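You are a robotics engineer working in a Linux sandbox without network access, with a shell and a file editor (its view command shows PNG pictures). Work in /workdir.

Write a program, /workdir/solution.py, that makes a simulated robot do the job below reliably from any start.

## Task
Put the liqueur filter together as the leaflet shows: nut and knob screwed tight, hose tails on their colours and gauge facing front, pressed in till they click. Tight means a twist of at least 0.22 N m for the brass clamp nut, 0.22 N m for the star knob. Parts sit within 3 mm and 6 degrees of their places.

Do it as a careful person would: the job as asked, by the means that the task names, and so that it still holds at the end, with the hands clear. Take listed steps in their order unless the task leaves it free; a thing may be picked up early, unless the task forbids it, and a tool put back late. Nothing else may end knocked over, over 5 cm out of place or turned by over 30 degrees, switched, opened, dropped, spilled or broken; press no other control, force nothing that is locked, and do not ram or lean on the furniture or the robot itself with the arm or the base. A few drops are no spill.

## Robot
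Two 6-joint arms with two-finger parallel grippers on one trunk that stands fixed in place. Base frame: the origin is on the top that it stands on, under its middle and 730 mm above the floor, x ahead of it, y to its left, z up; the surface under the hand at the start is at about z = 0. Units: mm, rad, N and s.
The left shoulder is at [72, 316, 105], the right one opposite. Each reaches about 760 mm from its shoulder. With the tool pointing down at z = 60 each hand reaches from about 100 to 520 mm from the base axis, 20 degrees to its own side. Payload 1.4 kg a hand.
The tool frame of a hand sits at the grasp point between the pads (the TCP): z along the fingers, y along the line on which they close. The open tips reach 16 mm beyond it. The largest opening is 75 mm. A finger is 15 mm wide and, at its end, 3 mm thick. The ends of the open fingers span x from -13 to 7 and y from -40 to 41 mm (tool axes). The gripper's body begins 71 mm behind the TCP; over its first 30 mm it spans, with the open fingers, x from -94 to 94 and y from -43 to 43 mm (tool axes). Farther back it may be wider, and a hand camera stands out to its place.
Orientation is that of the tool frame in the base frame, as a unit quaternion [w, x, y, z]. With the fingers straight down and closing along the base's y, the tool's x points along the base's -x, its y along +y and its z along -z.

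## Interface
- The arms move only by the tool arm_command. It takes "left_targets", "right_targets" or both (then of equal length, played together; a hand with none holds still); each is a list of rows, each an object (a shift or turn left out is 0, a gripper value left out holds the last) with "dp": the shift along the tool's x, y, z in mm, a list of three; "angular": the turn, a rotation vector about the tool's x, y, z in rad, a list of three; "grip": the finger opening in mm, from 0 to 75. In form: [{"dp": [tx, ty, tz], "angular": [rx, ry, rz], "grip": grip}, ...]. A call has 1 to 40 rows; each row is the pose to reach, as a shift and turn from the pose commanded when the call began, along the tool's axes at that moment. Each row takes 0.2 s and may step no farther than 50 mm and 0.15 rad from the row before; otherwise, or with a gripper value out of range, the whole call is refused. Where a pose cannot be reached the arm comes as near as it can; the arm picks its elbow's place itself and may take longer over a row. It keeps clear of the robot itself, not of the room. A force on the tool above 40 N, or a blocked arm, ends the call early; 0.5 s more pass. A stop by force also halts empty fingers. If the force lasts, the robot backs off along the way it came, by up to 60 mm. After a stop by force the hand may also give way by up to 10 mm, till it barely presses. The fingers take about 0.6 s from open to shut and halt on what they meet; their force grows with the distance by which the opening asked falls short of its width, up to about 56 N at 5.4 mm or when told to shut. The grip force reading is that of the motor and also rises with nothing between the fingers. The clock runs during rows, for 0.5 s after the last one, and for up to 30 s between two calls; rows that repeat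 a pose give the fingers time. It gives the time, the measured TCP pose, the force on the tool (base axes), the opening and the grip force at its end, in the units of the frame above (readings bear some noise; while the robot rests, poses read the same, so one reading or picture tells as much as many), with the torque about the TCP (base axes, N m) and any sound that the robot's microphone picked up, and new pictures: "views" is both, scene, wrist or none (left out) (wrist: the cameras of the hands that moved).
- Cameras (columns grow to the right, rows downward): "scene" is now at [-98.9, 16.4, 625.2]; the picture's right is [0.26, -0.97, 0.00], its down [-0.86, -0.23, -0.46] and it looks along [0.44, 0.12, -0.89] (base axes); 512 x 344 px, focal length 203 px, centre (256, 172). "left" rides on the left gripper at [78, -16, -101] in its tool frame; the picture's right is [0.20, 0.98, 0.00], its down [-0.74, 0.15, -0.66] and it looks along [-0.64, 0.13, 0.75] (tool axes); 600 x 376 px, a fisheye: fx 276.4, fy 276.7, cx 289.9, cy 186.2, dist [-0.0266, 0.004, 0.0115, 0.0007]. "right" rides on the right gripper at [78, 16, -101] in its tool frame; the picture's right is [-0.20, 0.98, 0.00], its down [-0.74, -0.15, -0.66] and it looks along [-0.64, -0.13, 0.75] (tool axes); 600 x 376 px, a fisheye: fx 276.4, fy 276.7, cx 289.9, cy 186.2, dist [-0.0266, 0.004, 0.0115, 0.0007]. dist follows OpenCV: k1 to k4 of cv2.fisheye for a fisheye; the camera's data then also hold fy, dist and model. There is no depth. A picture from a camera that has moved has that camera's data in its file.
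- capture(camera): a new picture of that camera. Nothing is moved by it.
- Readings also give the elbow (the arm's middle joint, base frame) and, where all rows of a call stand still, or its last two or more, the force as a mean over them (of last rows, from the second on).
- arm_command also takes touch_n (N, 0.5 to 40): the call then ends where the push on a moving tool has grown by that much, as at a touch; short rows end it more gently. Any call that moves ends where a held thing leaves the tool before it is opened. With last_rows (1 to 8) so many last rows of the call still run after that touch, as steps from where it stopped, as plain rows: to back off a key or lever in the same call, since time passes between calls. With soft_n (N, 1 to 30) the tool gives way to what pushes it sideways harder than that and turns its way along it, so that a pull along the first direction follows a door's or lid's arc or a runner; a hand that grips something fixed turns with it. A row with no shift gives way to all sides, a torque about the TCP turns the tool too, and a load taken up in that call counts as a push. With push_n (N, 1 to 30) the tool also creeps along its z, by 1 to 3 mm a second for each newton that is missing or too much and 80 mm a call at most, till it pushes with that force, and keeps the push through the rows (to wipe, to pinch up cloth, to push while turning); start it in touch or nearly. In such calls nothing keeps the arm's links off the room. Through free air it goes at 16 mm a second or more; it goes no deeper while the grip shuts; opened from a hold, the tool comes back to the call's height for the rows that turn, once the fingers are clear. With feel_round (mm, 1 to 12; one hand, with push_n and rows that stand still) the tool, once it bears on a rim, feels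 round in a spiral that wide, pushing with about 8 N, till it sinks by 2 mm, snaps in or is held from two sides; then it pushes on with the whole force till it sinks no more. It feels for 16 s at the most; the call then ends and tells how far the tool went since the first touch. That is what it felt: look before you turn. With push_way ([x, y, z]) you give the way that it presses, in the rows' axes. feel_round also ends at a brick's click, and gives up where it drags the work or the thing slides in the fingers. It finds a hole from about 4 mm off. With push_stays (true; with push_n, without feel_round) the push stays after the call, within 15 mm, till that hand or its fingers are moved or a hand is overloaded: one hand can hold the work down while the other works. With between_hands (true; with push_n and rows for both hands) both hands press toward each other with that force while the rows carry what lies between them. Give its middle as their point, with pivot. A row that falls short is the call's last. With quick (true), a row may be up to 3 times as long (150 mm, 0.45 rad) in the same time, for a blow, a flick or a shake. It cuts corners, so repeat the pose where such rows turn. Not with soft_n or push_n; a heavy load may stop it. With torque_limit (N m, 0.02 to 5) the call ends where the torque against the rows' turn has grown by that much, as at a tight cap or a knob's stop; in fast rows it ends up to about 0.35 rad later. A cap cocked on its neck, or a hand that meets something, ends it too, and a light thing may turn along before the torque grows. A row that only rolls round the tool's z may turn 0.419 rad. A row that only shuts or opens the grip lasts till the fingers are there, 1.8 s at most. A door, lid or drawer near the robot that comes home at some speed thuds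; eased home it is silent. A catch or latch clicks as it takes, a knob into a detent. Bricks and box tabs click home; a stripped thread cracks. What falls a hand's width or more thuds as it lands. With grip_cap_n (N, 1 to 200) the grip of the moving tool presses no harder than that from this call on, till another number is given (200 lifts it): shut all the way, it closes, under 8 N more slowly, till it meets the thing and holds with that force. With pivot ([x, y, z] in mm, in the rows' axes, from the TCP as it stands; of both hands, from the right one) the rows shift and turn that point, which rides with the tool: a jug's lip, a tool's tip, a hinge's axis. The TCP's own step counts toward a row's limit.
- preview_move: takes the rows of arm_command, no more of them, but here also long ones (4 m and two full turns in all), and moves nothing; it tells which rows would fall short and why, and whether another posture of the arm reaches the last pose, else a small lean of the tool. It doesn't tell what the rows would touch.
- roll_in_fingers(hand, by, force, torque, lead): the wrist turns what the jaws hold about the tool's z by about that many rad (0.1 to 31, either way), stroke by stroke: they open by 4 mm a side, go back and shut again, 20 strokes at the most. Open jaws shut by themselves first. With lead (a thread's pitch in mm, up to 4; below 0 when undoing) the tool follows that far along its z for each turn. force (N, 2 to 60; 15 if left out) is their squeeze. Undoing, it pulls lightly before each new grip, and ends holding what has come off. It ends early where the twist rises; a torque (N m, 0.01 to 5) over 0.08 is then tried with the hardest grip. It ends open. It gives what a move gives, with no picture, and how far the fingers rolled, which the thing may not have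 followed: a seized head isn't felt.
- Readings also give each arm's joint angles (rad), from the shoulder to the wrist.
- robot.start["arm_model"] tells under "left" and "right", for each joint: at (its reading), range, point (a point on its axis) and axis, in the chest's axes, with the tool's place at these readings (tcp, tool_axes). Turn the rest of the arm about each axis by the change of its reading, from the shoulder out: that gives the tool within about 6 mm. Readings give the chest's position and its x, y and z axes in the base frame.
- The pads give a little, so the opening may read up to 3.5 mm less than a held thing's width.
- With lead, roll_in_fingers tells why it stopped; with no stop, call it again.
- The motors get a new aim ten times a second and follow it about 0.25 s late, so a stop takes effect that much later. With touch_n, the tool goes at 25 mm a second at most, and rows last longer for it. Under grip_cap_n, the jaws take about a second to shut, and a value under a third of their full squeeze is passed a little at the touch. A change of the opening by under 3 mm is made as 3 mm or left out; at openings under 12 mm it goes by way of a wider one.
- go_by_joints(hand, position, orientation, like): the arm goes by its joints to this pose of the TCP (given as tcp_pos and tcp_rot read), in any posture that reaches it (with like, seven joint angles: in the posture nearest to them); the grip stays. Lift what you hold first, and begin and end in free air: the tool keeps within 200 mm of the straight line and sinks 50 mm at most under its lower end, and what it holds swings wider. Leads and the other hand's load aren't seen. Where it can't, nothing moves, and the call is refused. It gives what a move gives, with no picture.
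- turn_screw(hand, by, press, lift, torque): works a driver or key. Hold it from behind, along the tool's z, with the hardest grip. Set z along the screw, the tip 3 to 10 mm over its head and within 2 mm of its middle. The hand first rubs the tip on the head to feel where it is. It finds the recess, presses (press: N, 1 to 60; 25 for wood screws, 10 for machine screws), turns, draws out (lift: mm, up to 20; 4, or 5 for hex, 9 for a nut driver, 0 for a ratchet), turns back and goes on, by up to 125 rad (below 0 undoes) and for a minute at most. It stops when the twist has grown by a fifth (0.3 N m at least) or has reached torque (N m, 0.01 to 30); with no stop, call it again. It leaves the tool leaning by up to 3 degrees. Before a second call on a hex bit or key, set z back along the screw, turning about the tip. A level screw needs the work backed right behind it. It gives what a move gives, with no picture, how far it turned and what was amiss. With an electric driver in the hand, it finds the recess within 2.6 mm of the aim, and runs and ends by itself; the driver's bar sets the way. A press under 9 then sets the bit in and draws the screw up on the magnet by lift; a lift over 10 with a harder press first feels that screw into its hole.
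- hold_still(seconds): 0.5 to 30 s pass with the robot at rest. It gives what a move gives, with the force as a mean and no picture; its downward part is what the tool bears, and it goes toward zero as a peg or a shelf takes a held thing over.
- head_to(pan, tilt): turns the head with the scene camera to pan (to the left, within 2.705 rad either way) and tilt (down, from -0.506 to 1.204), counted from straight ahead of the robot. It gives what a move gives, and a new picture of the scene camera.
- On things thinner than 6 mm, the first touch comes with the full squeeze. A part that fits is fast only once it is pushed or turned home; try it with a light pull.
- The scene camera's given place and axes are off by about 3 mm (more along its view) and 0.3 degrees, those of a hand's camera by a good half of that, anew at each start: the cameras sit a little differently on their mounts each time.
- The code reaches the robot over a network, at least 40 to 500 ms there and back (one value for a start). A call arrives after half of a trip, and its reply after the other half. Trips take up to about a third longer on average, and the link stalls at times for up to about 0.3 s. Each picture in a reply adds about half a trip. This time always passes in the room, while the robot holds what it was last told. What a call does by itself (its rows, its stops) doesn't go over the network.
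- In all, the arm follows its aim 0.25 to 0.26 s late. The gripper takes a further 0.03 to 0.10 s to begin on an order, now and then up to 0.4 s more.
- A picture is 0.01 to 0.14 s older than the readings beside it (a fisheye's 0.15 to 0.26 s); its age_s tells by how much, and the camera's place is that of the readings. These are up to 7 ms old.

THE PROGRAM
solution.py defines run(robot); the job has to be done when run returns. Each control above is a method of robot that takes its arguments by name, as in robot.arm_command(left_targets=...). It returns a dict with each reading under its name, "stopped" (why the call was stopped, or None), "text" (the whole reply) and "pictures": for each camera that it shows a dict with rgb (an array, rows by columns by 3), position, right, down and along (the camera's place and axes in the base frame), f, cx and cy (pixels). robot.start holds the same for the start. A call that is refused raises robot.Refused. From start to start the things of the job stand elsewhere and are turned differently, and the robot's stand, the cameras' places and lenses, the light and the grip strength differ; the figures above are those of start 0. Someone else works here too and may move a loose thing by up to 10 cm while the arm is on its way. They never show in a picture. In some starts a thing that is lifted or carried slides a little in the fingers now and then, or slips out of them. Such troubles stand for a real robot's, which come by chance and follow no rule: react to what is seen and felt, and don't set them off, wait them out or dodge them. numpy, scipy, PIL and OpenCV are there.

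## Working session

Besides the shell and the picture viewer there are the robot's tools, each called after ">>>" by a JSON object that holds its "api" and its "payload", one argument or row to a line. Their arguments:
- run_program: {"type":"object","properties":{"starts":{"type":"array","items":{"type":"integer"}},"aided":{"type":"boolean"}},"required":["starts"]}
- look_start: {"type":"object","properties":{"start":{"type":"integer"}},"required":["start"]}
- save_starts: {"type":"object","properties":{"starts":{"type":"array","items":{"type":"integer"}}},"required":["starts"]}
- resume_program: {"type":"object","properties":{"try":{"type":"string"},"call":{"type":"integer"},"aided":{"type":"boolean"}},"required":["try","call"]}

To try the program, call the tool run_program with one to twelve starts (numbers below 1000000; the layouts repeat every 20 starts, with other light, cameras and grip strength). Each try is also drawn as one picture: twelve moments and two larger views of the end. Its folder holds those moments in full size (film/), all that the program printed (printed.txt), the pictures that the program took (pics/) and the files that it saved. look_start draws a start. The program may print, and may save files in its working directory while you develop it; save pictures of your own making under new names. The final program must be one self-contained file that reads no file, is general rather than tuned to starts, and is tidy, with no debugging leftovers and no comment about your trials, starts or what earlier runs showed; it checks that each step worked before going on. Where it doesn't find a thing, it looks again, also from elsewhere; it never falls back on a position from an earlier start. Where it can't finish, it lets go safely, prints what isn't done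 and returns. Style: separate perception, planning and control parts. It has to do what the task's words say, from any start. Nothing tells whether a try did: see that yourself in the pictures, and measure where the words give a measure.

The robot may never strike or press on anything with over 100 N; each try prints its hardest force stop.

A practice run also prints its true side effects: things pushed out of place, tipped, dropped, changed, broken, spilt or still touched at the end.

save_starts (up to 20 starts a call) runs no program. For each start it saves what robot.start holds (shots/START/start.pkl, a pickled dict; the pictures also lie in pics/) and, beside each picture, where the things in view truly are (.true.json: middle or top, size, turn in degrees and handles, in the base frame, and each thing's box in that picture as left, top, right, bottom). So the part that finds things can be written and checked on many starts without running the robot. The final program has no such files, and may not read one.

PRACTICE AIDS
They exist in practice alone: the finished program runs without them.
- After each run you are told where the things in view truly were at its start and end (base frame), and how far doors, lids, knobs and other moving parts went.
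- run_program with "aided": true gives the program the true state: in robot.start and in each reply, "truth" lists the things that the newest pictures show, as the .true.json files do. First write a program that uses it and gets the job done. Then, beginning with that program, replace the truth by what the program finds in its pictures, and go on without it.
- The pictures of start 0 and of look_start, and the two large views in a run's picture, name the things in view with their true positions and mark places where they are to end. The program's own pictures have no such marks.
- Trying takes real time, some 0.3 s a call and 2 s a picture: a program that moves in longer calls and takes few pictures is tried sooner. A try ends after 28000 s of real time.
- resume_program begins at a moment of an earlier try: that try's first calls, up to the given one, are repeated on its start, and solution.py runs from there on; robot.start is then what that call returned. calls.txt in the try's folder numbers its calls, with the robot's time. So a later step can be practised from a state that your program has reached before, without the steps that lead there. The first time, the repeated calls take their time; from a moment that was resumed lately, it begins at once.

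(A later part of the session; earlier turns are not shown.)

View /workdir/v/a.png

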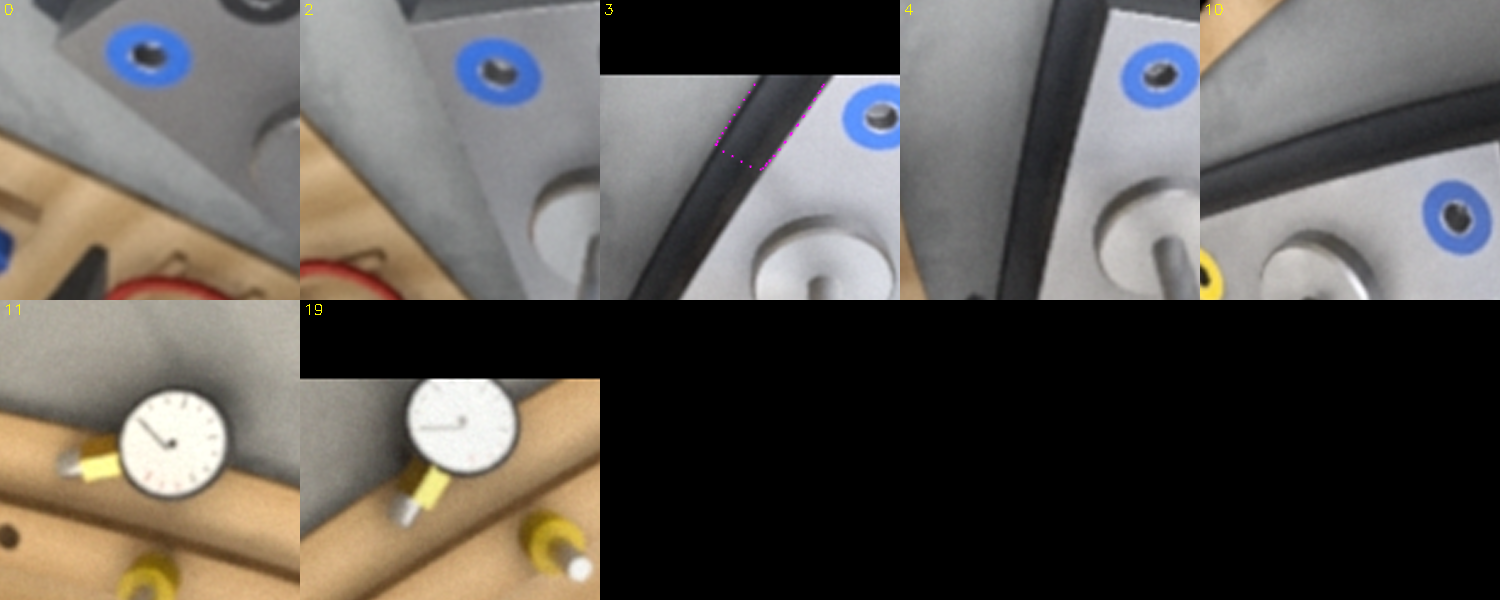

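```bash
cd /workdir && wc -l src/*.py && cat src/c_vision.py
```

```text
   343 src/a_geometry.py
   172 src/b_models.py
   665 src/c_vision.py
   720 src/d_planning.py
   255 src/e_control.py
   312 src/f_scout.py
   451 src/g_job.py
  2918 total
from b_models import *
# ======================================================================================
# Perception
# ======================================================================================


CELL, SPOT_HEIGHT = 4, 20
TABLE_X, TABLE_Y, TABLE_REACH = (-100, 540), (-760, 680), 500


@lru_cache(maxsize=None)
def table_grid(z, cell):
    x, y = np.mgrid[TABLE_X[0]:TABLE_X[1]:cell, TABLE_Y[0]:TABLE_Y[1]:cell]
    return np.stack([x, y, np.full(x.shape, z)], -1).astype(float)


def camera_pose(picture):
    axes = np.c_[picture["right"], picture["down"], picture["along"]]
    return Pose(picture["position"], Rotation.from_matrix(axes).as_matrix())


def spread(across, height, tilt, yaw):
    """How far a pose may be off, in mm and degrees."""
    return np.r_[across, across, height, np.radians([tilt, tilt, yaw])]


@dataclass
class Sighting:
    """A fitted pose, the share of its edge points that were met, their share in sight and their number."""

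    pose: Pose
    support: float = 0.0
    share: float = 0.0
    count: int = 0
    covariance: np.ndarray = None
    score: float = 0.0

    @property
    def evidence(self):
        return self.count * (self.support - 0.3)


class View:
    """A picture, the place of its camera and the known things that may hide others in it.

    A hand camera's view also has the tool's pose, and the arm with its joint angles as they read.
    """

    FISHEYE_RADIUS = 292

    def __init__(self, picture, pose, blockers=(), tool=None, arm=None, angles=None):
        self.picture, self.rgb, self.pose = picture, picture["rgb"], pose
        self.blockers, self.tool, self.arm, self.angles = list(blockers), tool, arm, angles
        self.focal = vec(picture["f"], picture.get("fy", picture["f"]))
        self.centre = vec(picture["cx"], picture["cy"])
        self.lens, self.seen_cells, self.outlines = picture.get("dist"), {}, []

    def _stretch(self, angle):
        return np.polyval([*self.lens[::-1], 1], angle ** 2)

    def project(self, points):
        c = (points - self.pose.p) @ self.pose.R
        if self.lens is None:
            return c[..., :2] / np.maximum(c[..., 2:], 1e-3) * self.focal + self.centre
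        radius = np.hypot(c[..., 0], c[..., 1]) + 1e-9
        angle = np.minimum(np.arctan2(radius, c[..., 2]), 1.6)
        return c[..., :2] * (angle * self._stretch(angle) / radius)[..., None] * self.focal + self.centre

    def rays(self, pixels):
        xy = (pixels - self.centre) / self.focal
        depth = np.ones(xy.shape[:-1])
        if self.lens is not None:
            angle = radius = np.linalg.norm(xy, axis=-1) + 1e-9
            for _ in range(5):
                angle = radius / self._stretch(angle)
            depth = radius / np.tan(angle)
        return unit(np.concatenate([xy, depth[..., None]], axis=-1)) @ self.pose.R.T

    def framed(self, pixels):
        inside = (pixels > 3).all(-1) & (pixels < vec(*self.rgb.shape[1::-1]) - 4).all(-1)
        if self.lens is not None:
            inside &= np.linalg.norm(pixels - self.centre, axis=-1) < self.FISHEYE_RADIUS
        return inside

    def hidden_by(self, shape, pose):
        """Counts a thing, once, among the blockers. Gives the view."""
        self.blockers = [blocker for blocker in self.blockers if blocker[0] is not shape] + [(shape, pose)]
        return self

    def free_range(self, rays, grow=1.5):
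        """How far rays go before they meet one of the blockers."""
        ranges = np.full(len(rays), 1e5)
        for shape, at in self.blockers:
            middle, radius = at(shape.ball[0]) - self.pose.p, shape.ball[1] + grow
            near = middle @ middle - np.maximum(rays @ middle, 0) ** 2 < radius ** 2
            if near.any():
                ranges[near] = np.minimum(ranges[near], shape.entry(at.inv(self.pose.p), rays[near] @ at.R, grow))
        return ranges

    def shows(self, points):
        shown = self.framed(self.project(points))
        rays = points[shown] - self.pose.p
        shown[shown] = self.free_range(unit(rays)) > np.linalg.norm(rays, axis=1)
        return shown

    def at_height(self, ray, z):
        return self.pose.p + ray * (z - self.pose.p[2]) / min(ray[2], -1e-3)

    @cached_property
    def colours(self):
        """For each named colour how much every pixel has it, with the grey table as the white point."""
        rgb = cv2.GaussianBlur(self.rgb, (0, 0), 0.6).astype(np.float32)
        points = table_grid(0, 16).reshape(-1, 3)
        points = points[(points[:, 0] > 60) & (points[:, 0] < 450) & (np.abs(points[:, 1]) < 480)]
        columns, rows = self.project(points[self.shows(points)]).round().astype(int).T
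        samples = rgb[rows, columns] if len(rows) > 120 else rgb[8:150:6, 80:-80:6].reshape(-1, 3)
        greys = samples[(samples.min(1) > 0.72 * samples.max(1)) & (samples.max(1) > 70)]
        grey = np.median(greys, axis=0) if len(greys) > 20 else np.full(3, 160, np.float32)
        grey = np.clip(grey, 0.9 * grey.mean(), 1.1 * grey.mean())
        hue, strength, value = cv2.split(cv2.cvtColor(rgb / grey, cv2.COLOR_RGB2HSV))

        def over(x, level, width):
            return np.clip((x - level) / width + 0.5, 0, 1)

        def hued(middle, half, least):
            near = 1 - over(np.abs(wrap(hue - middle)), half, 5)
            return near * over(strength, least, 0.12) * over(value, 0.15, 0.1)

        pale = 1 - over(strength, 0.22, 0.1)
        white = min(1.13, 235 / float(grey.max()))
        return {"red": hued(3, 17, 0.48), "teal": hued(178, 24, 0.28), "blue": hued(222, 16, 0.42),
                "gold": hued(40, 13, 0.58), "yellow": hued(53, 10, 0.5), "green": hued(108, 30, 0.35),
                "wood": hued(33, 9, 0.24) * (1 - over(strength, 0.6, 0.1)),
                "white": pale * over(value, white, 0.16), "light": pale * over(value, 0.62, 0.15),
                "dark": (1 - over(strength, 0.38, 0.1)) * (1 - over(value, 0.6, 0.16))}

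    def from_above(self, image, z, cell):
        """An image laid out on the table's grid as if all of it were at height z."""
        pixels = self.project(table_grid(z, cell)).astype(np.float32)
        return cv2.remap(image, pixels[..., 0], pixels[..., 1], cv2.INTER_LINEAR)

    def sees(self, z=SPOT_HEIGHT):
        """Which cells of the table's grid are in sight at a height."""
        if z not in self.seen_cells:
            points = table_grid(z, CELL)
            shown = np.linalg.norm(points - self.pose.p, axis=-1) < (1100 if self.lens is None else 520)
            shown[shown] = self.shows(points[shown])
            self.seen_cells[z] = shown.astype(np.float32)
        return self.seen_cells[z]

    def agreement(self, kind, pose):
        """How well the picture has a part's colours inside its outline, and lacks them around it.

        No part is green, so green close by tells of a print, like that on the tea towel.
        """
        pixels = self.project(pose(kind.shape.hull))
        low, high = pixels.min(0) - 5, pixels.max(0) + 5
        pixels = low + np.mgrid[0:1:22j, 0:1:22j].reshape(2, -1).T * (high - low)
        pixels = pixels[self.framed(pixels)].round()
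        if len(pixels) < 20:
            return 0.0
        rays, (columns, rows) = self.rays(pixels), pixels.astype(int).T
        solids = kind.shape.solids
        ranges = np.array([s.entry(pose.inv(self.pose.p), rays @ pose.R) for s in solids])
        met, first = np.isfinite(ranges.min(0)), ranges.argmin(0)
        clear = self.free_range(rays) > np.where(met, ranges.min(0), norm(pose.p - self.pose.p))
        scores, weights = [], []
        for i, solid in enumerate(solids):
            own = met & clear & (first == i)
            if solid.colour and own.any():
                scores.append(self.colours[solid.colour][rows[own], columns[own]].mean())
                weights.append(min(own.sum(), 25))
        around = ~met & clear
        if not scores:
            return 0.0
        spill = self.colours[kind.colours[0]][rows[around], columns[around]].mean() if around.any() else 0
        printed = self.colours["green"][rows, columns].mean()
        return float(np.average(scores, weights=weights) - 0.5 * spill - 3 * printed)

    @cached_property
    def gradients(self):
        smooth = cv2.GaussianBlur(self.rgb.astype(np.float32), (0, 0), 0.7)
        return cv2.Sobel(smooth, -1, 1, 0, scale=1 / 8), cv2.Sobel(smooth, -1, 0, 1, scale=1 / 8)

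    def visible_edges(self, shape, pose):
        """The shape's edge points that are in sight, their tangents, and what share of it they are."""
        eye = pose.inv(self.pose.p)
        points, tangents = shape.edges(eye)
        if shape.solids:
            facing = shape.entry(eye, unit(points - eye), -0.25) > np.linalg.norm(points - eye, axis=1) - 1.2
            points, tangents = points[facing], tangents[facing]
        shown = self.shows(pose(points))
        return points[shown], tangents[shown], shown.sum() / max(len(shown), 1)

    def outline(self, pose, points, tangents):
        pixels = self.project(pose(points))
        along = unit(self.project(pose(points + 0.3 * tangents)) - pixels)
        return pixels, np.c_[-along[:, 1], along[:, 0]]

    def contrast(self, pixels, normals):
        """The strength of edges across the given normals, for a row of pixels per normal."""
        pixels = pixels.astype(np.float32)
        gx, gy = (cv2.remap(g, pixels[..., 0], pixels[..., 1], cv2.INTER_LINEAR) for g in self.gradients)
        nx, ny = normals.astype(np.float32).T[:, :, None, None]
        across, along = gx * nx + gy * ny, gy * nx - gx * ny
        return np.maximum(np.linalg.norm(across, axis=-1) - 0.7 * np.linalg.norm(along, axis=-1), 0)

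    def clearness(self, shape, sighting):
        """For a clear part: how far its edges stand out from the clutter beside them, and how free of colour its top is."""
        points, tangents, _ = self.visible_edges(shape, sighting.pose)
        pixels, normals = self.outline(sighting.pose, points, tangents)
        beside = self.contrast(pixels[:, None] + vec(-7, -5, -3.5, 3.5, 5, 7)[:, None] * normals[:, None], normals)
        top = self.project(sighting.pose(circle(26, 88, 24))).astype(np.float32)
        tint = sum(self.colours[name] for name in ("red", "teal", "blue", "gold", "yellow", "green")) + self.colours["wood"] / 2
        lead = sighting.support - (beside ** 2 / (beside ** 2 + 12)).mean()
        return min(0.25 + 3 * lead, 1) - cv2.remap(tint, top[:, :1], top[:, 1:], cv2.INTER_NEAREST).mean()

    def slide(self, shape, pose, reach, step=2, most=160):
        """Moves a pose across the picture to where its edges fit best. Gives the score and the pose."""
        points, tangents, _ = self.visible_edges(shape, pose)
        if len(points) < 8:
            return 0.0, pose
        some = slice(None, None, len(points) // most + 1)
        pixels, normals = self.outline(pose, points[some], tangents[some])
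        shifts = np.mgrid[-reach:reach + 1:step, -reach:reach + 1:step].reshape(2, -1).T
        strength = self.contrast(pixels[:, None] + shifts, normals)
        scores = (strength / (strength + 6)).mean(0)
        middle = pixels.mean(0)
        start, end = self.rays(middle), self.rays(middle + shifts[scores.argmax()])
        distance = norm(pose(points).mean(0) - self.pose.p)
        if reach > 12:
            return scores.max(), pose.turned(swing(start, end), self.pose.p)
        return scores.max(), pose.shifted((end - start) * distance)

    def match(self, pose, points, tangents, span):
        """For each edge point the likeliest edge in the picture within a span, with a weight."""
        pixels, normals = self.outline(pose, points, tangents)
        offsets = np.arange(-span - 0.5, span + 0.6, 0.5)
        strength = self.contrast(pixels[:, None] + offsets[:, None] * normals[:, None], normals)
        strength = cv2.GaussianBlur(strength, (3, 1), 0)
        inner = strength[:, 1:-1]
        peaks = (inner >= strength[:, :-2]) & (inner > strength[:, 2:])
        scores = peaks * inner / (inner + 10) * np.exp(-0.5 * (offsets[1:-1] / (0.6 * span)) ** 2)
        best, rows = scores.argmax(1) + 1, np.arange(len(points))
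        a, b, c = (strength[rows, best + i] for i in (-1, 0, 1))
        offset = offsets[best] + 0.25 * np.clip((a - c) / np.minimum(a - 2 * b + c, -1e-6), -1, 1)
        return pixels + offset[:, None] * normals, normals, (scores.max(1) > 0) * b * b / (b * b + 12)

    def fit(self, shape, pose, sigma, spans=(5, 4, 3, 2, 2), prior=None, axes=np.eye(3)):
        """Fits a pose to the picture's edges, searching fewer pixels around them in each round.

        Sigma tells how far the pose may be from the prior one, along and about some axes.
        """
        prior, nudges = prior or pose, vec(0.1, 0.1, 0.1, 1e-3, 1e-3, 1e-3)
        root = np.kron(np.eye(2), axes) / sigma
        certainty = root @ root.T
        for span in spans:
            points, tangents, share = self.visible_edges(shape, pose)
            if len(points) < 8:
                return Sighting(pose)
            targets, normals, weights = self.match(pose, points, tangents, span)

            def misses(trial):
                return ((self.project(trial(points)) - targets) * normals).sum(1)

            errors = misses(pose)
            slopes = np.stack([misses(pose.stepped(n)) - errors for n in np.diag(nudges)], 1) / nudges
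            step, off = np.zeros(6), pose.minus(prior)
            for _ in range(5):
                trust = 2 * weights / (1 + ((errors + slopes @ step) / (0.25 * span)) ** 2)
                covariance = np.linalg.inv(slopes.T @ (slopes * trust[:, None]) + certainty)
                step = -covariance @ (slopes.T @ (trust * errors) + certainty @ off)
            pose = pose.stepped(step)
        return Sighting(pose, float((weights * (np.abs(misses(pose)) < 1)).mean()), share, len(points), covariance)

    def seek(self, shape, pose, sigma, reach=30, rolls=(0,)):
        """Fits a pose that may be far off because the camera's place is uncertain."""
        sight = unit(pose.p - self.pose.p)
        trials = [self.slide(shape, pose.turned(spin(sight, roll), self.pose.p), reach) for roll in rolls]
        return self.fit(shape, max(trials, key=lambda trial: trial[0])[1], sigma, (7, 6, 5, 4, 3, 2, 2))


def offsets_around(radius, cell):
    half = int(radius / cell) + 1
    x, y = np.mgrid[-half:half + 1, -half:half + 1] * float(cell)
    return np.hypot(x, y), np.arctan2(y, x)


def peaks(scores, points, apart, least, near, reach, most):
    """The grid points of the highest local maxima, optionally only those near a place."""
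    tops = (scores >= cv2.dilate(scores, np.ones((apart, apart), np.uint8))) & (scores > least)
    if near is not None:
        tops &= np.linalg.norm((points - near)[..., :2], axis=-1) < reach
< truncated lines 303-422 >
...ray."""
    return [rest.shifted(view.at_height(ray, rest(point)[2]) - rest(point)) for rest in rests]


def rested(view, kind, pose, floor):
    """A part's pose, moved along the line of sight up out of what it lies on or, for a fitting, onto the rack."""
    middle, points = pose(UP * kind.middle), pose(kind.shape.hull)
    lowest = points[:, 2].min()
    lift = max(np.quantile(floor(points[points[:, 2] < lowest + 1.5], 0.1), 0.7) - lowest, 0)
    if kind in FITTINGS and pose.tilt < 15 and pose.p[2] < RACK_TOP + 10:
        lift = RACK_TOP - pose.p[2]
    return pose.shifted((view.pose.p - middle) * lift / (view.pose.p[2] - middle[2]))


def best_fits(view, kind, guesses, reach=3):
    """The best of some guesses at a part's pose, each of which may be off by a reach in mm."""
    scale = view.focal[0] / norm(guesses[0].p - view.pose.p)
    sigma = spread(8, 4, 6 if len(guesses) < 5 else 12, 12)
    if kind.colours and reach < 8:
        matches = np.array([view.agreement(kind, guess) for guess in guesses])
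        guesses = [guesses[i] for i in np.argsort(-matches)[:18] if matches[i] > 0.3]
    slid = sorted((view.slide(kind.shape, guess, int(2 + reach * scale), 1 + int(scale)) for guess in guesses),
                  key=lambda trial: -trial[0])
    spans = (5, 4, 3, 3, 2, 2) if scale > 1 else (3, 2, 2, 2)
    fits = [judge(view, kind, view.fit(kind.shape, pose, sigma, spans)) for _, pose in slid[:4 if reach < 8 else 10]]
    for fit in fits:
        fit.score *= plausibility(kind, fit.pose)
    return sorted((fit for fit in fits if fit.score), key=lambda fit: -fit.score)[:1 if kind.round else 2]


def find_parts(view, kind, things, near=None, reach=130, rests=None, floor=0.0):
    """The parts of a kind that a picture shows apart from the known things, the surest first."""
    most, z = kind.count + 6, floor + (SPOT_HEIGHT if kind.colours else 110)
    rests = [rest.shifted(UP * floor) for rest in rests or kind.rests]
    if near is not None and kind.colours:
        near = view.at_height(unit(near - view.pose.p), z)
    rays = [ray for colour in kind.colours for ray in colour_spots(view, colour, kind.radii, z, near, reach, most)]
    found = []
    for ray in rays if kind.colours else neck_spots(view, near, reach):
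        spot = view.at_height(ray, z)
        if spot[0] < TABLE_REACH and all(shape.distance(at.inv(spot[None]))[0] > 2 for shape, at in things):
            guesses = along_ray(view, ray, rests, UP * kind.middle)
            guesses += along_ray(view, ray, [rest for rest in rests if kind is GAUGE and rest.tilt < 10], UP * 52)
            found += best_fits(view, kind, guesses)
    return sorted((fit for fit in found if not overlaps(kind, fit.pose, things)), key=lambda fit: -fit.score)


def overlaps(kind, pose, things):
    """Whether a part at a pose would take up the room of a known thing."""
    points = pose(kind.shape.skin)
    middle, radius = pose(kind.shape.ball[0]), kind.shape.ball[1]
    for shape, at in things:
        if norm(at(shape.ball[0]) - middle) < shape.ball[1] + radius:
            if (shape.distance(at.inv(points)) < 1).mean() > 0.2 or norm(flat(at(shape.ball[0]) - middle)) < 18:
                return True
    return False


def changes(before, after, within):
    """Sight rays to where two views from one place differ within an area, apart from what their outlines cover."""
    lights = [np.log(cv2.GaussianBlur(view.rgb.astype(np.float32), (0, 0), 0.8) + 15) for view in (before, after)]
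    changed = (np.abs(lights[1] - lights[0]).max(-1) > 0.12).astype(np.float32)
    for points in before.outlines + after.outlines:
        outline = cv2.convexHull(after.project(points).round().astype(np.int32))
        cv2.fillConvexPoly(changed, outline, 0)
        cv2.polylines(changed, [outline], True, 0, 5)
    blobs = (cv2.GaussianBlur(changed, (0, 0), 2) > 0.4).astype(np.uint8)
    _, _, stats, middles = cv2.connectedComponentsWithStats(blobs)
    rays = [after.rays(middles[i]) for i in 1 + np.argsort(-stats[1:, 4]) if stats[i, 4] > 12]
    places = [after.at_height(ray, SPOT_HEIGHT) for ray in rays]
    return [ray for ray, place in zip(rays, places) if place[0] < TABLE_REACH + 30 and within(place)]


def guesses_after_fall(views, kind, things, base, head, rays):
    """Poses in which a part may have come to rest, also on the base and along some sight rays of the head."""
    fits = []
    for view in views:
        if kind.colours:
            fits += find_parts(view, kind, things, rests=kind.falls)
            fits += find_parts(view, kind, things, base(UP * DECK), 110, kind.falls, DECK)
        for ray in rays:
            over_base = BASE.distance(base.inv(head.at_height(ray, DECK + 10)[None]))[0] < 20
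            for floor in (0, DECK)[:1 + over_base]:
                guesses = along_ray(head, ray, [fall.shifted(UP * floor) for fall in kind.falls], kind.shape.ball[0])
                if view.framed(view.project(guesses[0].p)):
                    fits += [fit for fit in best_fits(view, kind, guesses, 18) if not overlaps(kind, fit.pose, things)]
    if kind in FITTINGS:
        seats = [base @ Pose(port + LOOSE_IN_PORT[kind], spin(UP, yaw)) for port in PORTS.values()
                 for yaw in range(0, 1 if kind.round else 180, 20)]
        fits += [track(view, Part(kind, seat), seat) for view in views for seat in seats if not overlaps(kind, seat, things)]
    return [fit for fit in fits if fit.score]


def find_hanging(views, kind, base):
    """The disc or pad that has caught on one of the rod's shoulders, level or tipped; or None."""
    leans = [(0, 0)] + list(product((14, 28), range(0, 360, 45)))
    guesses = [base @ Pose(UP * (z - tilt / 6), spin(UP, yaw) @ spin(EY, tilt))
               for z in (SLEEVE_TOP, THREAD_TOP) for tilt, yaw in leans]
    views = [view.hidden_by(BASE, base) for view in views]
    guesses.sort(key=lambda guess: -sum(view.slide(kind.shape, guess, 4, 1)[0] for view in views))
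    fits = [refit(view, kind, guess, spread(2, 2, 7, 7), 4) for view in views for guess in guesses[:4]]
    note("hanging", [(round(fit.score, 2), round(fit.support, 2), base.inv(fit.pose.p), round(fit.pose.tilt)) for fit in fits])
    best = max(fits, key=lambda fit: fit.score, default=None)
    return Part(kind, squared(kind, best.pose)) if best and best.score > 0.55 else None


def inventory(views, kind, things, count, table, guesses=(), doubts=()):
    """Up to so many parts of a kind on the table that several views bear out and that are none of the known things.

    The guesses are tried besides the usual resting poses. Places in doubt count for less. A view
    with all the edges but not the colours, as in a glare, counts neither for a part nor against it.
    """
    proposals = [*guesses, *(fit for view in views for fit in find_parts(view, kind, things))]
    tried, rated = [], []
    for pose in (fit.pose for fit in sorted(proposals, key=lambda fit: -fit.score)):
        middle = pose(kind.shape.ball[0])
        if not table.within(middle) or any(norm(middle - p) < 12 and between(pose.axis, axis) < 25 for p, axis in tried):
            continue
        tried.append((middle, pose.axis))
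        votes = []
        for view in views:
            scale = view.focal[0] / norm(middle - view.pose.p)
            share = view.shows(pose(kind.shape.hull[::5])).mean()
            if scale > 0.5 and share > 0.6:
                votes.append((track(view, Part(kind, pose), pose, 7, kind not in FITTINGS), (scale * share) ** 2, view))
        total = sum(weight for fit, weight, _ in votes if fit.score or fit.support < 0.78)
        rating = sum(fit.score * weight for fit, weight, _ in votes) / (total + 0.25)
        rating *= 0.7 ** sum(norm(middle - place) < 15 for place in doubts)
        note("rate", kind.name, middle, round(pose.tilt), rating, len(votes))
        if rating > 0.3:
            best, _, view = max(votes, key=lambda vote: vote[0].score * vote[1] ** 0.3)
            pose = squared(kind, facing(views, kind, rested(view, kind, best.pose, table.floor)))
            rated.append((rating, Part(kind, pose, sure=rating > 0.55 and sum(fit.score > 0 for fit, _, _ in votes) > 1)))
    parts = []
    for _, part in sorted(rated, key=lambda option: -option[0]):
        if len(parts) < count and not overlaps(kind, part.pose, [(kind.shape, other.pose) for other in parts]):
            parts.append(part)
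    return parts


def find_boards(views, parts):
    """The shapes and poses of the two wooden boards, on which most of the parts lie."""
    seen = sum(view.sees() for view in views)
    wood = sum(view.from_above(view.colours["wood"], BOARD_TOP, CELL) * view.sees() for view in views)
    wood, points = wood / np.maximum(seen, 1), table_grid(0, CELL)
    distance, angle = offsets_around(215, CELL)
    options = []
    for shape in (DISC_BOARD, BOWL_BOARD):
        half_x, half_y, _ = shape.hull.max(0)
        scores, yaws = [], np.arange(-20, 21, 2)
        for yaw in np.radians(yaws):
            out = np.maximum(distance * np.abs(np.cos(angle - yaw)) - half_x, distance * np.abs(np.sin(angle - yaw)) - half_y)
            inside, outside = (out < 0) & (out > -20), (out > 0) & (out < 20)
            scores.append(cv2.filter2D(wood, -1, inside / inside.sum() - outside / outside.sum()))
        fields = np.dstack([points, yaws[np.argmax(scores, 0)], np.max(scores, 0)])
        options.append([(found[4] + 0.04 * sum(norm(flat(part.middle - found[:3])) < 150 for part in parts),
                         shape, Pose(found[:3], spin(UP, found[3])))
                        for found in peaks(fields[..., 4], fields, 25, 0.15, None, 0, 6)])
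    pairs = [pair for pair in product(*options) if norm(pair[0][2].p - pair[1][2].p) > 240]
    note("boards", [[(round(float(o[0]), 2), *o[2].p[:2].astype(int).tolist()) for o in own[:3]] for own in options])
    return [board[1:] for board in max(pairs, key=lambda pair: pair[0][0] + pair[1][0], default=())]


def find_base(view, shape, last=None):
    """The level base that best fits a picture: where it was last, or at a pair of a bluish and a yellowish ring."""
    light = np.log(view.rgb.astype(np.float32) + 20)
    blueness = view.from_above(light[..., 2] - light[..., :2].mean(-1), DECK, 3)
    distance, _ = offsets_around(24, 3)
    ring, around = (distance > 6) & (distance < 14), (distance > 18) & (distance < 24)
    rings = cv2.filter2D(blueness, -1, ring / ring.sum() - around / around.sum())
    points = table_grid(DECK, 3)
    rings *= view.framed(view.project(points))
    span = PORTS["yellow tail"] - PORTS["blue tail"]
    trials = []
    for blue in peaks(rings, points, 7, 0.03, None, 0, 80):
        for yellow in peaks(-rings, points, 7, 0.03, blue, norm(span) + 12, 30):
            if norm(yellow - blue) > norm(span) - 12:
                R = spin(UP, heading(yellow - blue))
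                trials.append(view.slide(BASE, Pose((blue + yellow) / 2 - R @ (PORTS["blue tail"] + span / 2), R), 1, 1))
    trials.sort(key=lambda trial: -trial[0])
    starts = [pose for _, pose in trials[:5]] + ([view.slide(shape, last, 3, 1)[1]] if last else [])
    fits = [view.fit(shape, Pose(flat(pose.p), pose.R), spread(10, 0.2, 0.1, 8), (4, 3, 2, 2)) for pose in starts]
    best = max(fits, key=lambda fit: fit.support, default=None)
    return best if best and best.support > 0.55 else None


def camera_mount(hand, given, views):
    """The camera's true place on the gripper, from the outline of the open fingers."""
    fingers = Shape().add(hand_shape(hand, 75).points, hand_shape(hand, 75).tangents)
    steps = []
    for view in views:
        bare = View(view.picture, given)
        _, start = bare.slide(fingers, Pose(), 8, 1)
        steps.append(bare.fit(fingers, start, spread(5, 5, 0.15, 0.15), prior=Pose()).pose.minus(Pose()))
    return Pose().stepped(np.median(steps, axis=0)).inv @ given


def landmarks(views):
    """For each disc, pad or seal that several views show, its sight rays in those views' tool frames."""
    groups = []
    for view, kind in product(views, (DISC, PAD, SEAL)):
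        for fit in find_parts(view, kind, []):
            middle = fit.pose(kind.shape.ball[0])
            group = next((rays for other, place, rays in groups if other is kind and norm(place - middle) < 30), None)
            if group is None:
                groups.append((kind, middle, []))
                group = groups[-1][2]
            if fit.share > 0.8 and fit.score > 0.7:
                group.append((view, unit(middle - view.pose.p) @ view.tool.R))
    return [rays for _, _, rays in groups if len(rays) > 1]


def ray_misses(eyes, rays):
    """The angles by which rays pass the point that is nearest to them all."""
    across = np.eye(3) - rays[:, :, None] * rays[:, None]
    sights = np.linalg.solve(across.sum(0), np.einsum("ijk,ik->j", across, eyes)) - eyes
    return np.cross(rays, unit(sights))


def arm_errors(arms, sightings, base, marks=()):
    """Each arm's joint offsets and shift with which all sightings of the base and of landmarks agree.

    The wrist joints may be off by several degrees, but in front of the shoulder the tool's
    position reads nearly right, which ties the shift to the offsets.
    """
    weights = []
    for view, seen in sightings:
        lever = np.eye(6)
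        lever[:3, 3:] = np.cross(np.eye(3), seen.pose.p - view.tool.p).T
        covariance = 6 * seen.covariance + lever @ np.diag(spread(0.9, 1.1, 0.22, 0.22) ** 2) @ lever.T
        weights.append(np.linalg.inv(np.linalg.cholesky(covariance)))
    homes = [Pose(arm.model.foot + vec(336, 0, 122), DOWN) for arm in arms]
    postures = [arm.model.solve(home) for arm, home in zip(arms, homes)]
    views = {view for view, _ in sightings} | {view for mark in marks for view, _ in mark}
    sigma = np.r_[4, 4, 0.35, np.tile([0.005, 0.006, 0.007, 0.05, 0.05, 0.05, 2, 2, 2], len(arms))]

    def unpack(x):
        errors = {}
        for arm, home, q, own in zip(arms, homes, postures, x[3:].reshape(-1, 9)):
            errors[arm] = own[:6], own[6:] + home.p - arm.model.pose(q + own[:6] * [0, 0, 0, 1, 1, 1]).p
        return errors, Pose(base.p + vec(x[0], x[1], 0), spin(UP, x[2]) @ base.R)

    def misfit(x):
        errors, standing = unpack(x)
        tools = {view: view.arm.model.pose(view.angles + errors[view.arm][0]).shifted(errors[view.arm][1]) for view in views}
        misses = [weight @ (tools[view] @ view.tool.inv @ seen.pose).minus(standing)
                  for (view, seen), weight in zip(sightings, weights)]
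        for mark in marks:
            eyes, rays = zip(*((tools[view](view.arm.mount.p), tools[view].R @ ray) for view, ray in mark))
            misses += list(ray_misses(np.array(eyes), np.array(rays)) / 0.005)
        return np.concatenate([x / sigma] + [miss / (1 + miss @ miss / 16) ** 0.35 for miss in misses])

    return unpack(least_squares(misfit, np.zeros(len(sigma)), x_scale=sigma).x)
```

```bash
cd /workdir && cat src/b_models.py && cat reg.py && cat t90.py
```

```text
from a_geometry import *
# ======================================================================================
# Models of the hand and the parts
# ======================================================================================


PAD_POINT = vec(1.5, 0, 11)


@lru_cache(maxsize=None)
def hand_shape(hand, width):
    """The gripper at an opening in whole mm, with the outline that its own camera sees."""
    shape = Shape(2.0)
    tip = [(7, 0, 16), (7, 2.7, 16), (-4, 0, 15), (-4, 2.7, 15)]
    kink = [(7, 0, -12), (7, 7.5, -12), (-28, 0, -12), (-28, 5, -12)]
    root = [(7, 23, -50), (7, 23, -68), (7, 3, -68), (-84, 3, -62), (-84, 23, -68), (-84, 3, -68)]
    outline = [(7.3, 18.5, -38.5), (7.2, 7.6, -12.1), (7.1, 2.7, 15.9), (6.6, 0.2, 15.4),
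               (-4.3, 0, 14.8), (-23.1, 0.5, -6), (-42.2, 1.9, -27.5)]
    for side in (1, -1):
        for points in (tip + kink, kink + root):
            shape.solids.append(Solid((np.array(points) + EY * width / 2) * [1, side, 1]))
        line = (np.array(outline) + EY * width / 2) * [1, side, 1]
        for a, b in zip(line, line[1:]):
            shape.line(a, b)
    shape.solids.append(Solid(corners((8, -92), (-48, 48), (-63, -200))))
    return shape


@lru_cache(maxsize=None)
def hand_body(hand, width):
    """All of a hand that can meet something: fingers, body, camera and wrist."""
    side = 16 if hand == "right" else -16
    camera = np.vstack([corners((64, 94), (side - 20, side + 20), (-90, -132)), corners((8,), (-25, 25), (-105, -150))])
    body = Shape()
    body.solids = hand_shape(hand, width).solids[:4] + [
        Solid(corners((8, -94), (-45, 45), (-68, -135))), Solid(camera),
        Solid(corners((-5, -120), (-38, 38), (-135, -275)))]
    body.bulk = np.vstack([solid.points for solid in body.solids[4:]])
    tips = [solid.points for solid in body.solids[:4:2]]
    body.soles = np.vstack([body.hull] + [np.linspace(tip[:4], tip[4:], 9).reshape(-1, 3) for tip in tips])
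    return body


DECK, BOSS_TOP, SLEEVE_TOP, THREAD_TOP, ROD_TOP = 40.0, 52.1, 97.4, 110.5, 161.0
PORTS = {"blue tail": vec(-80, -24, DECK), "yellow tail": vec(80, -24, DECK), "gauge": vec(-80, 28, DECK)}


def base_shape():
    shape = Shape().block(114.6, 64.9, 2.8, 13, 6).block(104.9, 49.8, 13, DECK, 4)
    for port in PORTS.values():
        shape.ring(15.15, 0.6, Pose(port)).ring(7.0, 0.6, Pose(port))
    shape.tube(32.4, DECK, BOSS_TOP - 2.2).ring(30.2, BOSS_TOP)
    shape.tube(32.4, BOSS_TOP - 2.2, BOSS_TOP, top_radius=30.2, rings=False)
    return shape.tube(7.9, BOSS_TOP, SLEEVE_TOP).tube(6.1, SLEEVE_TOP, THREAD_TOP).tube(3.9, THREAD_TOP, ROD_TOP)


def knob_shape():
    angles = np.arange(72) * np.pi / 36
    rays = np.c_[np.cos(angles), np.sin(angles), 0 * angles]
    star = rays * (18.8 + 1.2 * np.cos(6 * angles))[:, None]
    along = unit(np.roll(star, -1, 0) - np.roll(star, 1, 0))
    shape = Shape(1.8)
    for inset, z, slopes in ((0, 13.3, (-90, 0)), (0, 24.4, (0, 50)), (2, 26, (50, 90))):
        shape.add(star - inset * rays + UP * z, along, blunt(np.cross(along, UP), slopes))
    shape.solids.append(Solid(np.vstack([0.96 * star[::6] + UP * z for z in (13.3, 25)]), None, "dark"))
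    return shape.tube(10.7, 0, 13.3, colour="dark")


def tail_shape(colour):
    shape = Shape(1.5).tube(5, -12, 0).drum(12, 0, 16, 0.8, colour=colour)
    for low in (16, 22.7, 29.4):
        shape.tube(6.2, low, low + 6.6, top_radius=4.5, rings=False)
    return shape.ring(4.5, 36.6)


def gauge_shape():
    dial = Pose((0, 0, 36.8), spin(EX, 90))
    shape = Shape(1.8).tube(5, -12, 0).prism(circle(9.3, 0, 6)[:, :2], 0, 15.5, colour="gold")
    shape.drum(22.5, -9, 9, 0.7, dial, "dark").ring(19.8, 9.2, dial)
    shape.solids.append(Solid(dial(np.vstack([circle(20.1, 8), circle(20.1, 9.1)])), None, "light"))
    return shape


def bowl_shape():
    shape = Shape(4.0).tube(41, 0, 4.2).tube(37, 4.2, 85, rings=False).ring(37, 85, step=3)
    shape.tube(14, 88, 105, 6, rings=False).ring(14, 88, step=2)
    return shape.ring(14, 105, step=1.2).ring(6, 105, step=1.5)


def lying(height, rolls=(0,), count=16):
    return [Pose(UP * height, spin(UP, yaw) @ spin(EY, 90) @ spin(UP, roll))
            for yaw in np.arange(count) * 360 / count for roll in rolls]


def upright(height=0.0, yaws=(0,)):
    return [Pose(UP * height, spin(UP, yaw)) for yaw in yaws]


@dataclass(eq=False)
class Kind:
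    """A sort of part: its shape, the coloured spot by which it is found, and how it may rest."""

    name: str
    shape: Shape
    colours: tuple
    radii: tuple
    middle: float
    rests: list
    count: int = 1
    round: bool = True
    support: float = 0.6
    squeeze: float = 30.0
    lies: tuple = (np.eye(3),)
    tilts: tuple = ()

    @cached_property
    def falls(self):
        """The poses on the bare table in which it may come to rest after a fall."""
        turns = [spin(UP, yaw) @ spin(EY, tilt) for tilt in self.tilts for yaw in range(0, 360 if tilt < 180 else 60, 15)]
        return [Pose(-UP * (self.shape.hull @ R[2]).min(), R) for R in turns + [rest.R for rest in self.rests]]


@dataclass(eq=False)
class Part:
    """A part and where it is: in the base frame, or in the tool frame while a hand holds it."""

    kind: Kind
    pose: Pose
    mounted: bool = False
    sure: bool = True
    moves: int = 0

    @property
    def middle(self):
        return self.pose(self.kind.shape.ball[0])


BOARD_TOP, RAIL_TOP, RACK_TOP = 8.0, 16.0, 21.0
SIDEWAYS = spin(EY, 90)
TAIL_RESTS = upright(RACK_TOP) + lying(16)
GAUGE_RESTS = upright(RACK_TOP, range(0, 360, 30)) + lying(14, (90, 270)) + lying(20, (45, 135, 225, 315))
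GAUGE_RESTS += lying(23, (0, 180))
BOWL_RESTS = upright(6) + [Pose(UP * 6, spin(UP, yaw) @ spin(EY, 10)) for yaw in range(0, 360, 60)]

BASE = base_shape()
DISC_BOARD, BOWL_BOARD = Shape().block(109, 135, 0, BOARD_TOP, 8), Shape().block(135, 130, 0, BOARD_TOP, 8)
BOARD_FIXTURES = [(Shape().block(15, 90, BOARD_TOP, RACK_TOP - 0.5), Pose((-85, 0, 0)))]
PLATE = Shape().block(36, 100, 0, 10)
PLATES = [(PLATE, Pose((60, y, 0))) for y in (300, -300)]
NECK = Shape(1.0).tube(14, DECK + 93, DECK + 110, 6).tube(3.9, DECK + 110, ROD_TOP)
SEAL = Kind("seal", Shape().tube(41.5, 0, 5, 33.8, colour="red"), ("red",), (32, 43), 3, upright(RAIL_TOP),
            squeeze=10, tilts=(20, 40, 60))
DISC = Kind("drain disc", Shape().tube(28.8, 0, 9.8, 8.8, colour="teal"), ("teal",), (9, 29), 5, upright(5), 4,
            tilts=(22, 45, 68, 90))
PAD = Kind("filter pad", Shape().tube(29, 0, 4, 9, colour="light"), ("white",), (10, 28), 2, upright(RAIL_TOP), 3,
           squeeze=14, tilts=(22, 45, 68))
NUT = Kind("clamp nut", Shape(2.0).tube(18.45, 0, 14, 6.6, colour="gold"), ("gold",), (0, 18), 7, upright(6),
           tilts=(45, 90))
KNOB = Kind("star knob", knob_shape(), ("dark",), (0, 19), 18, upright(6, (0, 15, 30, 45)), round=False,
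            tilts=(60, 90, 135, 180))
BOWL = Kind("bowl", bowl_shape(), (), (), 105, BOWL_RESTS, support=0.35, tilts=(93,))
BLUE = Kind("blue tail", tail_shape("blue"), ("blue",), (0, 12), 8, TAIL_RESTS, support=0.52, lies=(SIDEWAYS,))
YELLOW = Kind("yellow tail", tail_shape("yellow"), ("yellow",), (0, 12), 8, TAIL_RESTS, support=0.52, lies=(SIDEWAYS,))
GAUGE = Kind("gauge", gauge_shape(), ("dark", "white"), (0, 17), 36.8, GAUGE_RESTS, round=False,
             lies=(spin(EX, 90), spin(EX, -90), spin(EY, 69), spin(EY, -69)), tilts=(69, 130, 165))
FITTINGS = (GAUGE, BLUE, YELLOW)
LOOSE_IN_PORT = {GAUGE: UP * 1.0, BLUE: UP * 4.0, YELLOW: UP * 4.0}
KINDS = (SEAL, DISC, PAD, NUT, KNOB, BOWL, BLUE, YELLOW, GAUGE)
STACK = (DISC, PAD, DISC, PAD, DISC, PAD, DISC)
STACK_HEIGHTS = BOSS_TOP + np.r_[0, np.cumsum([10 if kind is DISC else 4 for kind in STACK])]
NUT_SEAT, BOWL_SEAT, KNOB_SEAT, THREAD_TRAVEL = STACK_HEIGHTS[-1], DECK + 5, DECK + 110, 8.0
BASE_WITH_NUT = base_shape().tube(18.45, NUT_SEAT, NUT_SEAT + 14, rings=False).ring(18.45, NUT_SEAT + 14, step=1)
"""reg.py OUT [KINDS]: survey regression"""
import os; os.environ['OMP_NUM_THREADS']=os.environ['OPENBLAS_NUM_THREADS']='1'
from devrun import *
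import glob,multiprocessing as mp; cv2.setNumThreads(1)
T0=pickle.load(open('truth0.pkl','rb'))
def runs():
    out=[]
    for d in sorted(glob.glob('runs/0[4-9]*')):
        if os.path.exists(d+'/kept.pkl') and os.path.exists(d+'/log.txt') and '#0 #1 #2 #3' in open(d+'/log.txt').read() and 1 in pickle.load(open(d+'/cks.pkl','rb')): out.append(d)
    return out
def survey_views(d):
    KK=pickle.load(open(d+'/kept.pkl','rb')); return [kept_view(K) for K in KK if K[0]==KK[0][0]]
def one(d):
    try: job=restore(None,d,1); w=job.world; V=[v.hidden_by(BASE,w.base) for v in survey_views(d)]
    except Exception as e: return []
    T=T0[int(d.split('start')[1])%20]; R=[]
    for k in KS:
        LOG.clear()
        f=inventory(V,k,[(p.kind.shape,p.pose) for p in w.parts if KINDS.index(p.kind)<KINDS.index(k)]+[(BASE,w.base)]+PLATES,k.count,w)
        rates=[(vec(*map(float,l.split('[')[1].split(']')[0].split())),float(l.split()[-2])) for l in LOG if ' rate ' in l]
        tr=[x for x in T if x['name']==RN[k]]
        false=max([r for p,r in rates if all(norm(p-x['centre'])>30 for x in tr)],default=0)
        for x in tr:
            p=min(f,key=lambda p:norm(p.middle-x['centre']),default=None)
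            R.append((d[5:].replace('_start','s'),k.name,999 if p is None else norm(p.middle-x['centre']),0 if p is None else abs(p.pose.tilt-x['tilt']),bool(p and p.sure),max([r for p,r in rates if norm(p-x['centre'])<30],default=0),false))
    return R
def report(R):
    for k in KINDS:
        r=[x for x in R if x[1]==k.name]
        if r:
            e=np.array([x[2] for x in r]); print('%-11s n%d med %.1f p90 %.1f unsure %d'%(k.name,len(r),np.median(e),np.quantile(e,.9),sum(not x[4] for x in r)),'| bad',' '.join('%s:%d/%d'%(x[0],x[2],x[3]) for x in r if x[2]>10 or x[3]>14),'| close',' '.join('%s:%.2f/%.2f'%(x[0],x[5],x[6]) for x in r if x[5]<max(x[6]+.12,.42)))
KS=[globals()[n] for n in sys.argv[2].split()] if len(sys.argv)>2 and __name__=='__main__' else KINDS
if __name__=='__main__':
    with mp.Pool(2) as P: R=sum(P.map(one,[d for d in runs() if len(sys.argv)<4 or d[5:8] in sys.argv[3]],1),[])
    pickle.dump(R,open('/tmp/reg_%s.pkl'%sys.argv[1],'wb')); report(R)
import sys; from devrun import *
run=sys.argv[1]; kind=globals()[sys.argv[2]]; c=vec(*eval(sys.argv[3])); rng=eval(sys.argv[4])
K=load_kept('runs/%s_start%s'%tuple(run.split('s')))
tiles=[]
for i in rng:
    if i>=len(K): break
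    v=kept_view(K[i]); 
    if not v.shows(c[None])[0] or norm(c-v.pose.p)>500: continue
    pose=Pose(c-UP*kind.shape.ball[0][2],spin(UP,float(sys.argv[5])))
    s=track(v,Part(kind,pose),pose,7)
    px=v.project(s.pose(kind.shape.ball[0])); r=int(v.focal[0]/norm(c-v.pose.p)*kind.shape.ball[1]*2)
    print(i,'d%.0f sup %.2f share %.2f agree %.2f score %.2f'%(norm(c-v.pose.p),s.support,s.share,v.agreement(kind,s.pose) if kind.colours else 0,s.score),s.pose.minus(pose)*DEG)
    im=cv2.getRectSubPix(v.rgb,(2*r,2*r),tuple(map(float,px)))
    t=cv2.resize(im,(200,200),interpolation=cv2.INTER_NEAREST)
    if kind.colours:
        m=cv2.getRectSubPix((v.colours[kind.colours[0]]*255).astype(np.uint8),(2*r,2*r),tuple(map(float,px)))
        t=np.vstack([t,np.dstack([cv2.resize(m,(200,200),interpolation=cv2.INTER_NEAREST)]*3)])
    cv2.putText(t,str(i),(2,14),0,.5,(255,0,0),1); tiles.append(t)
tiles=tiles[:14]; tiles+=[tiles[0]*0]*(-len(tiles)%7)
cv2.imwrite('v/a.png',np.vstack([np.hstack(tiles[i:i+7]) for i in range(0,len(tiles),7)])[...,::-1])
```

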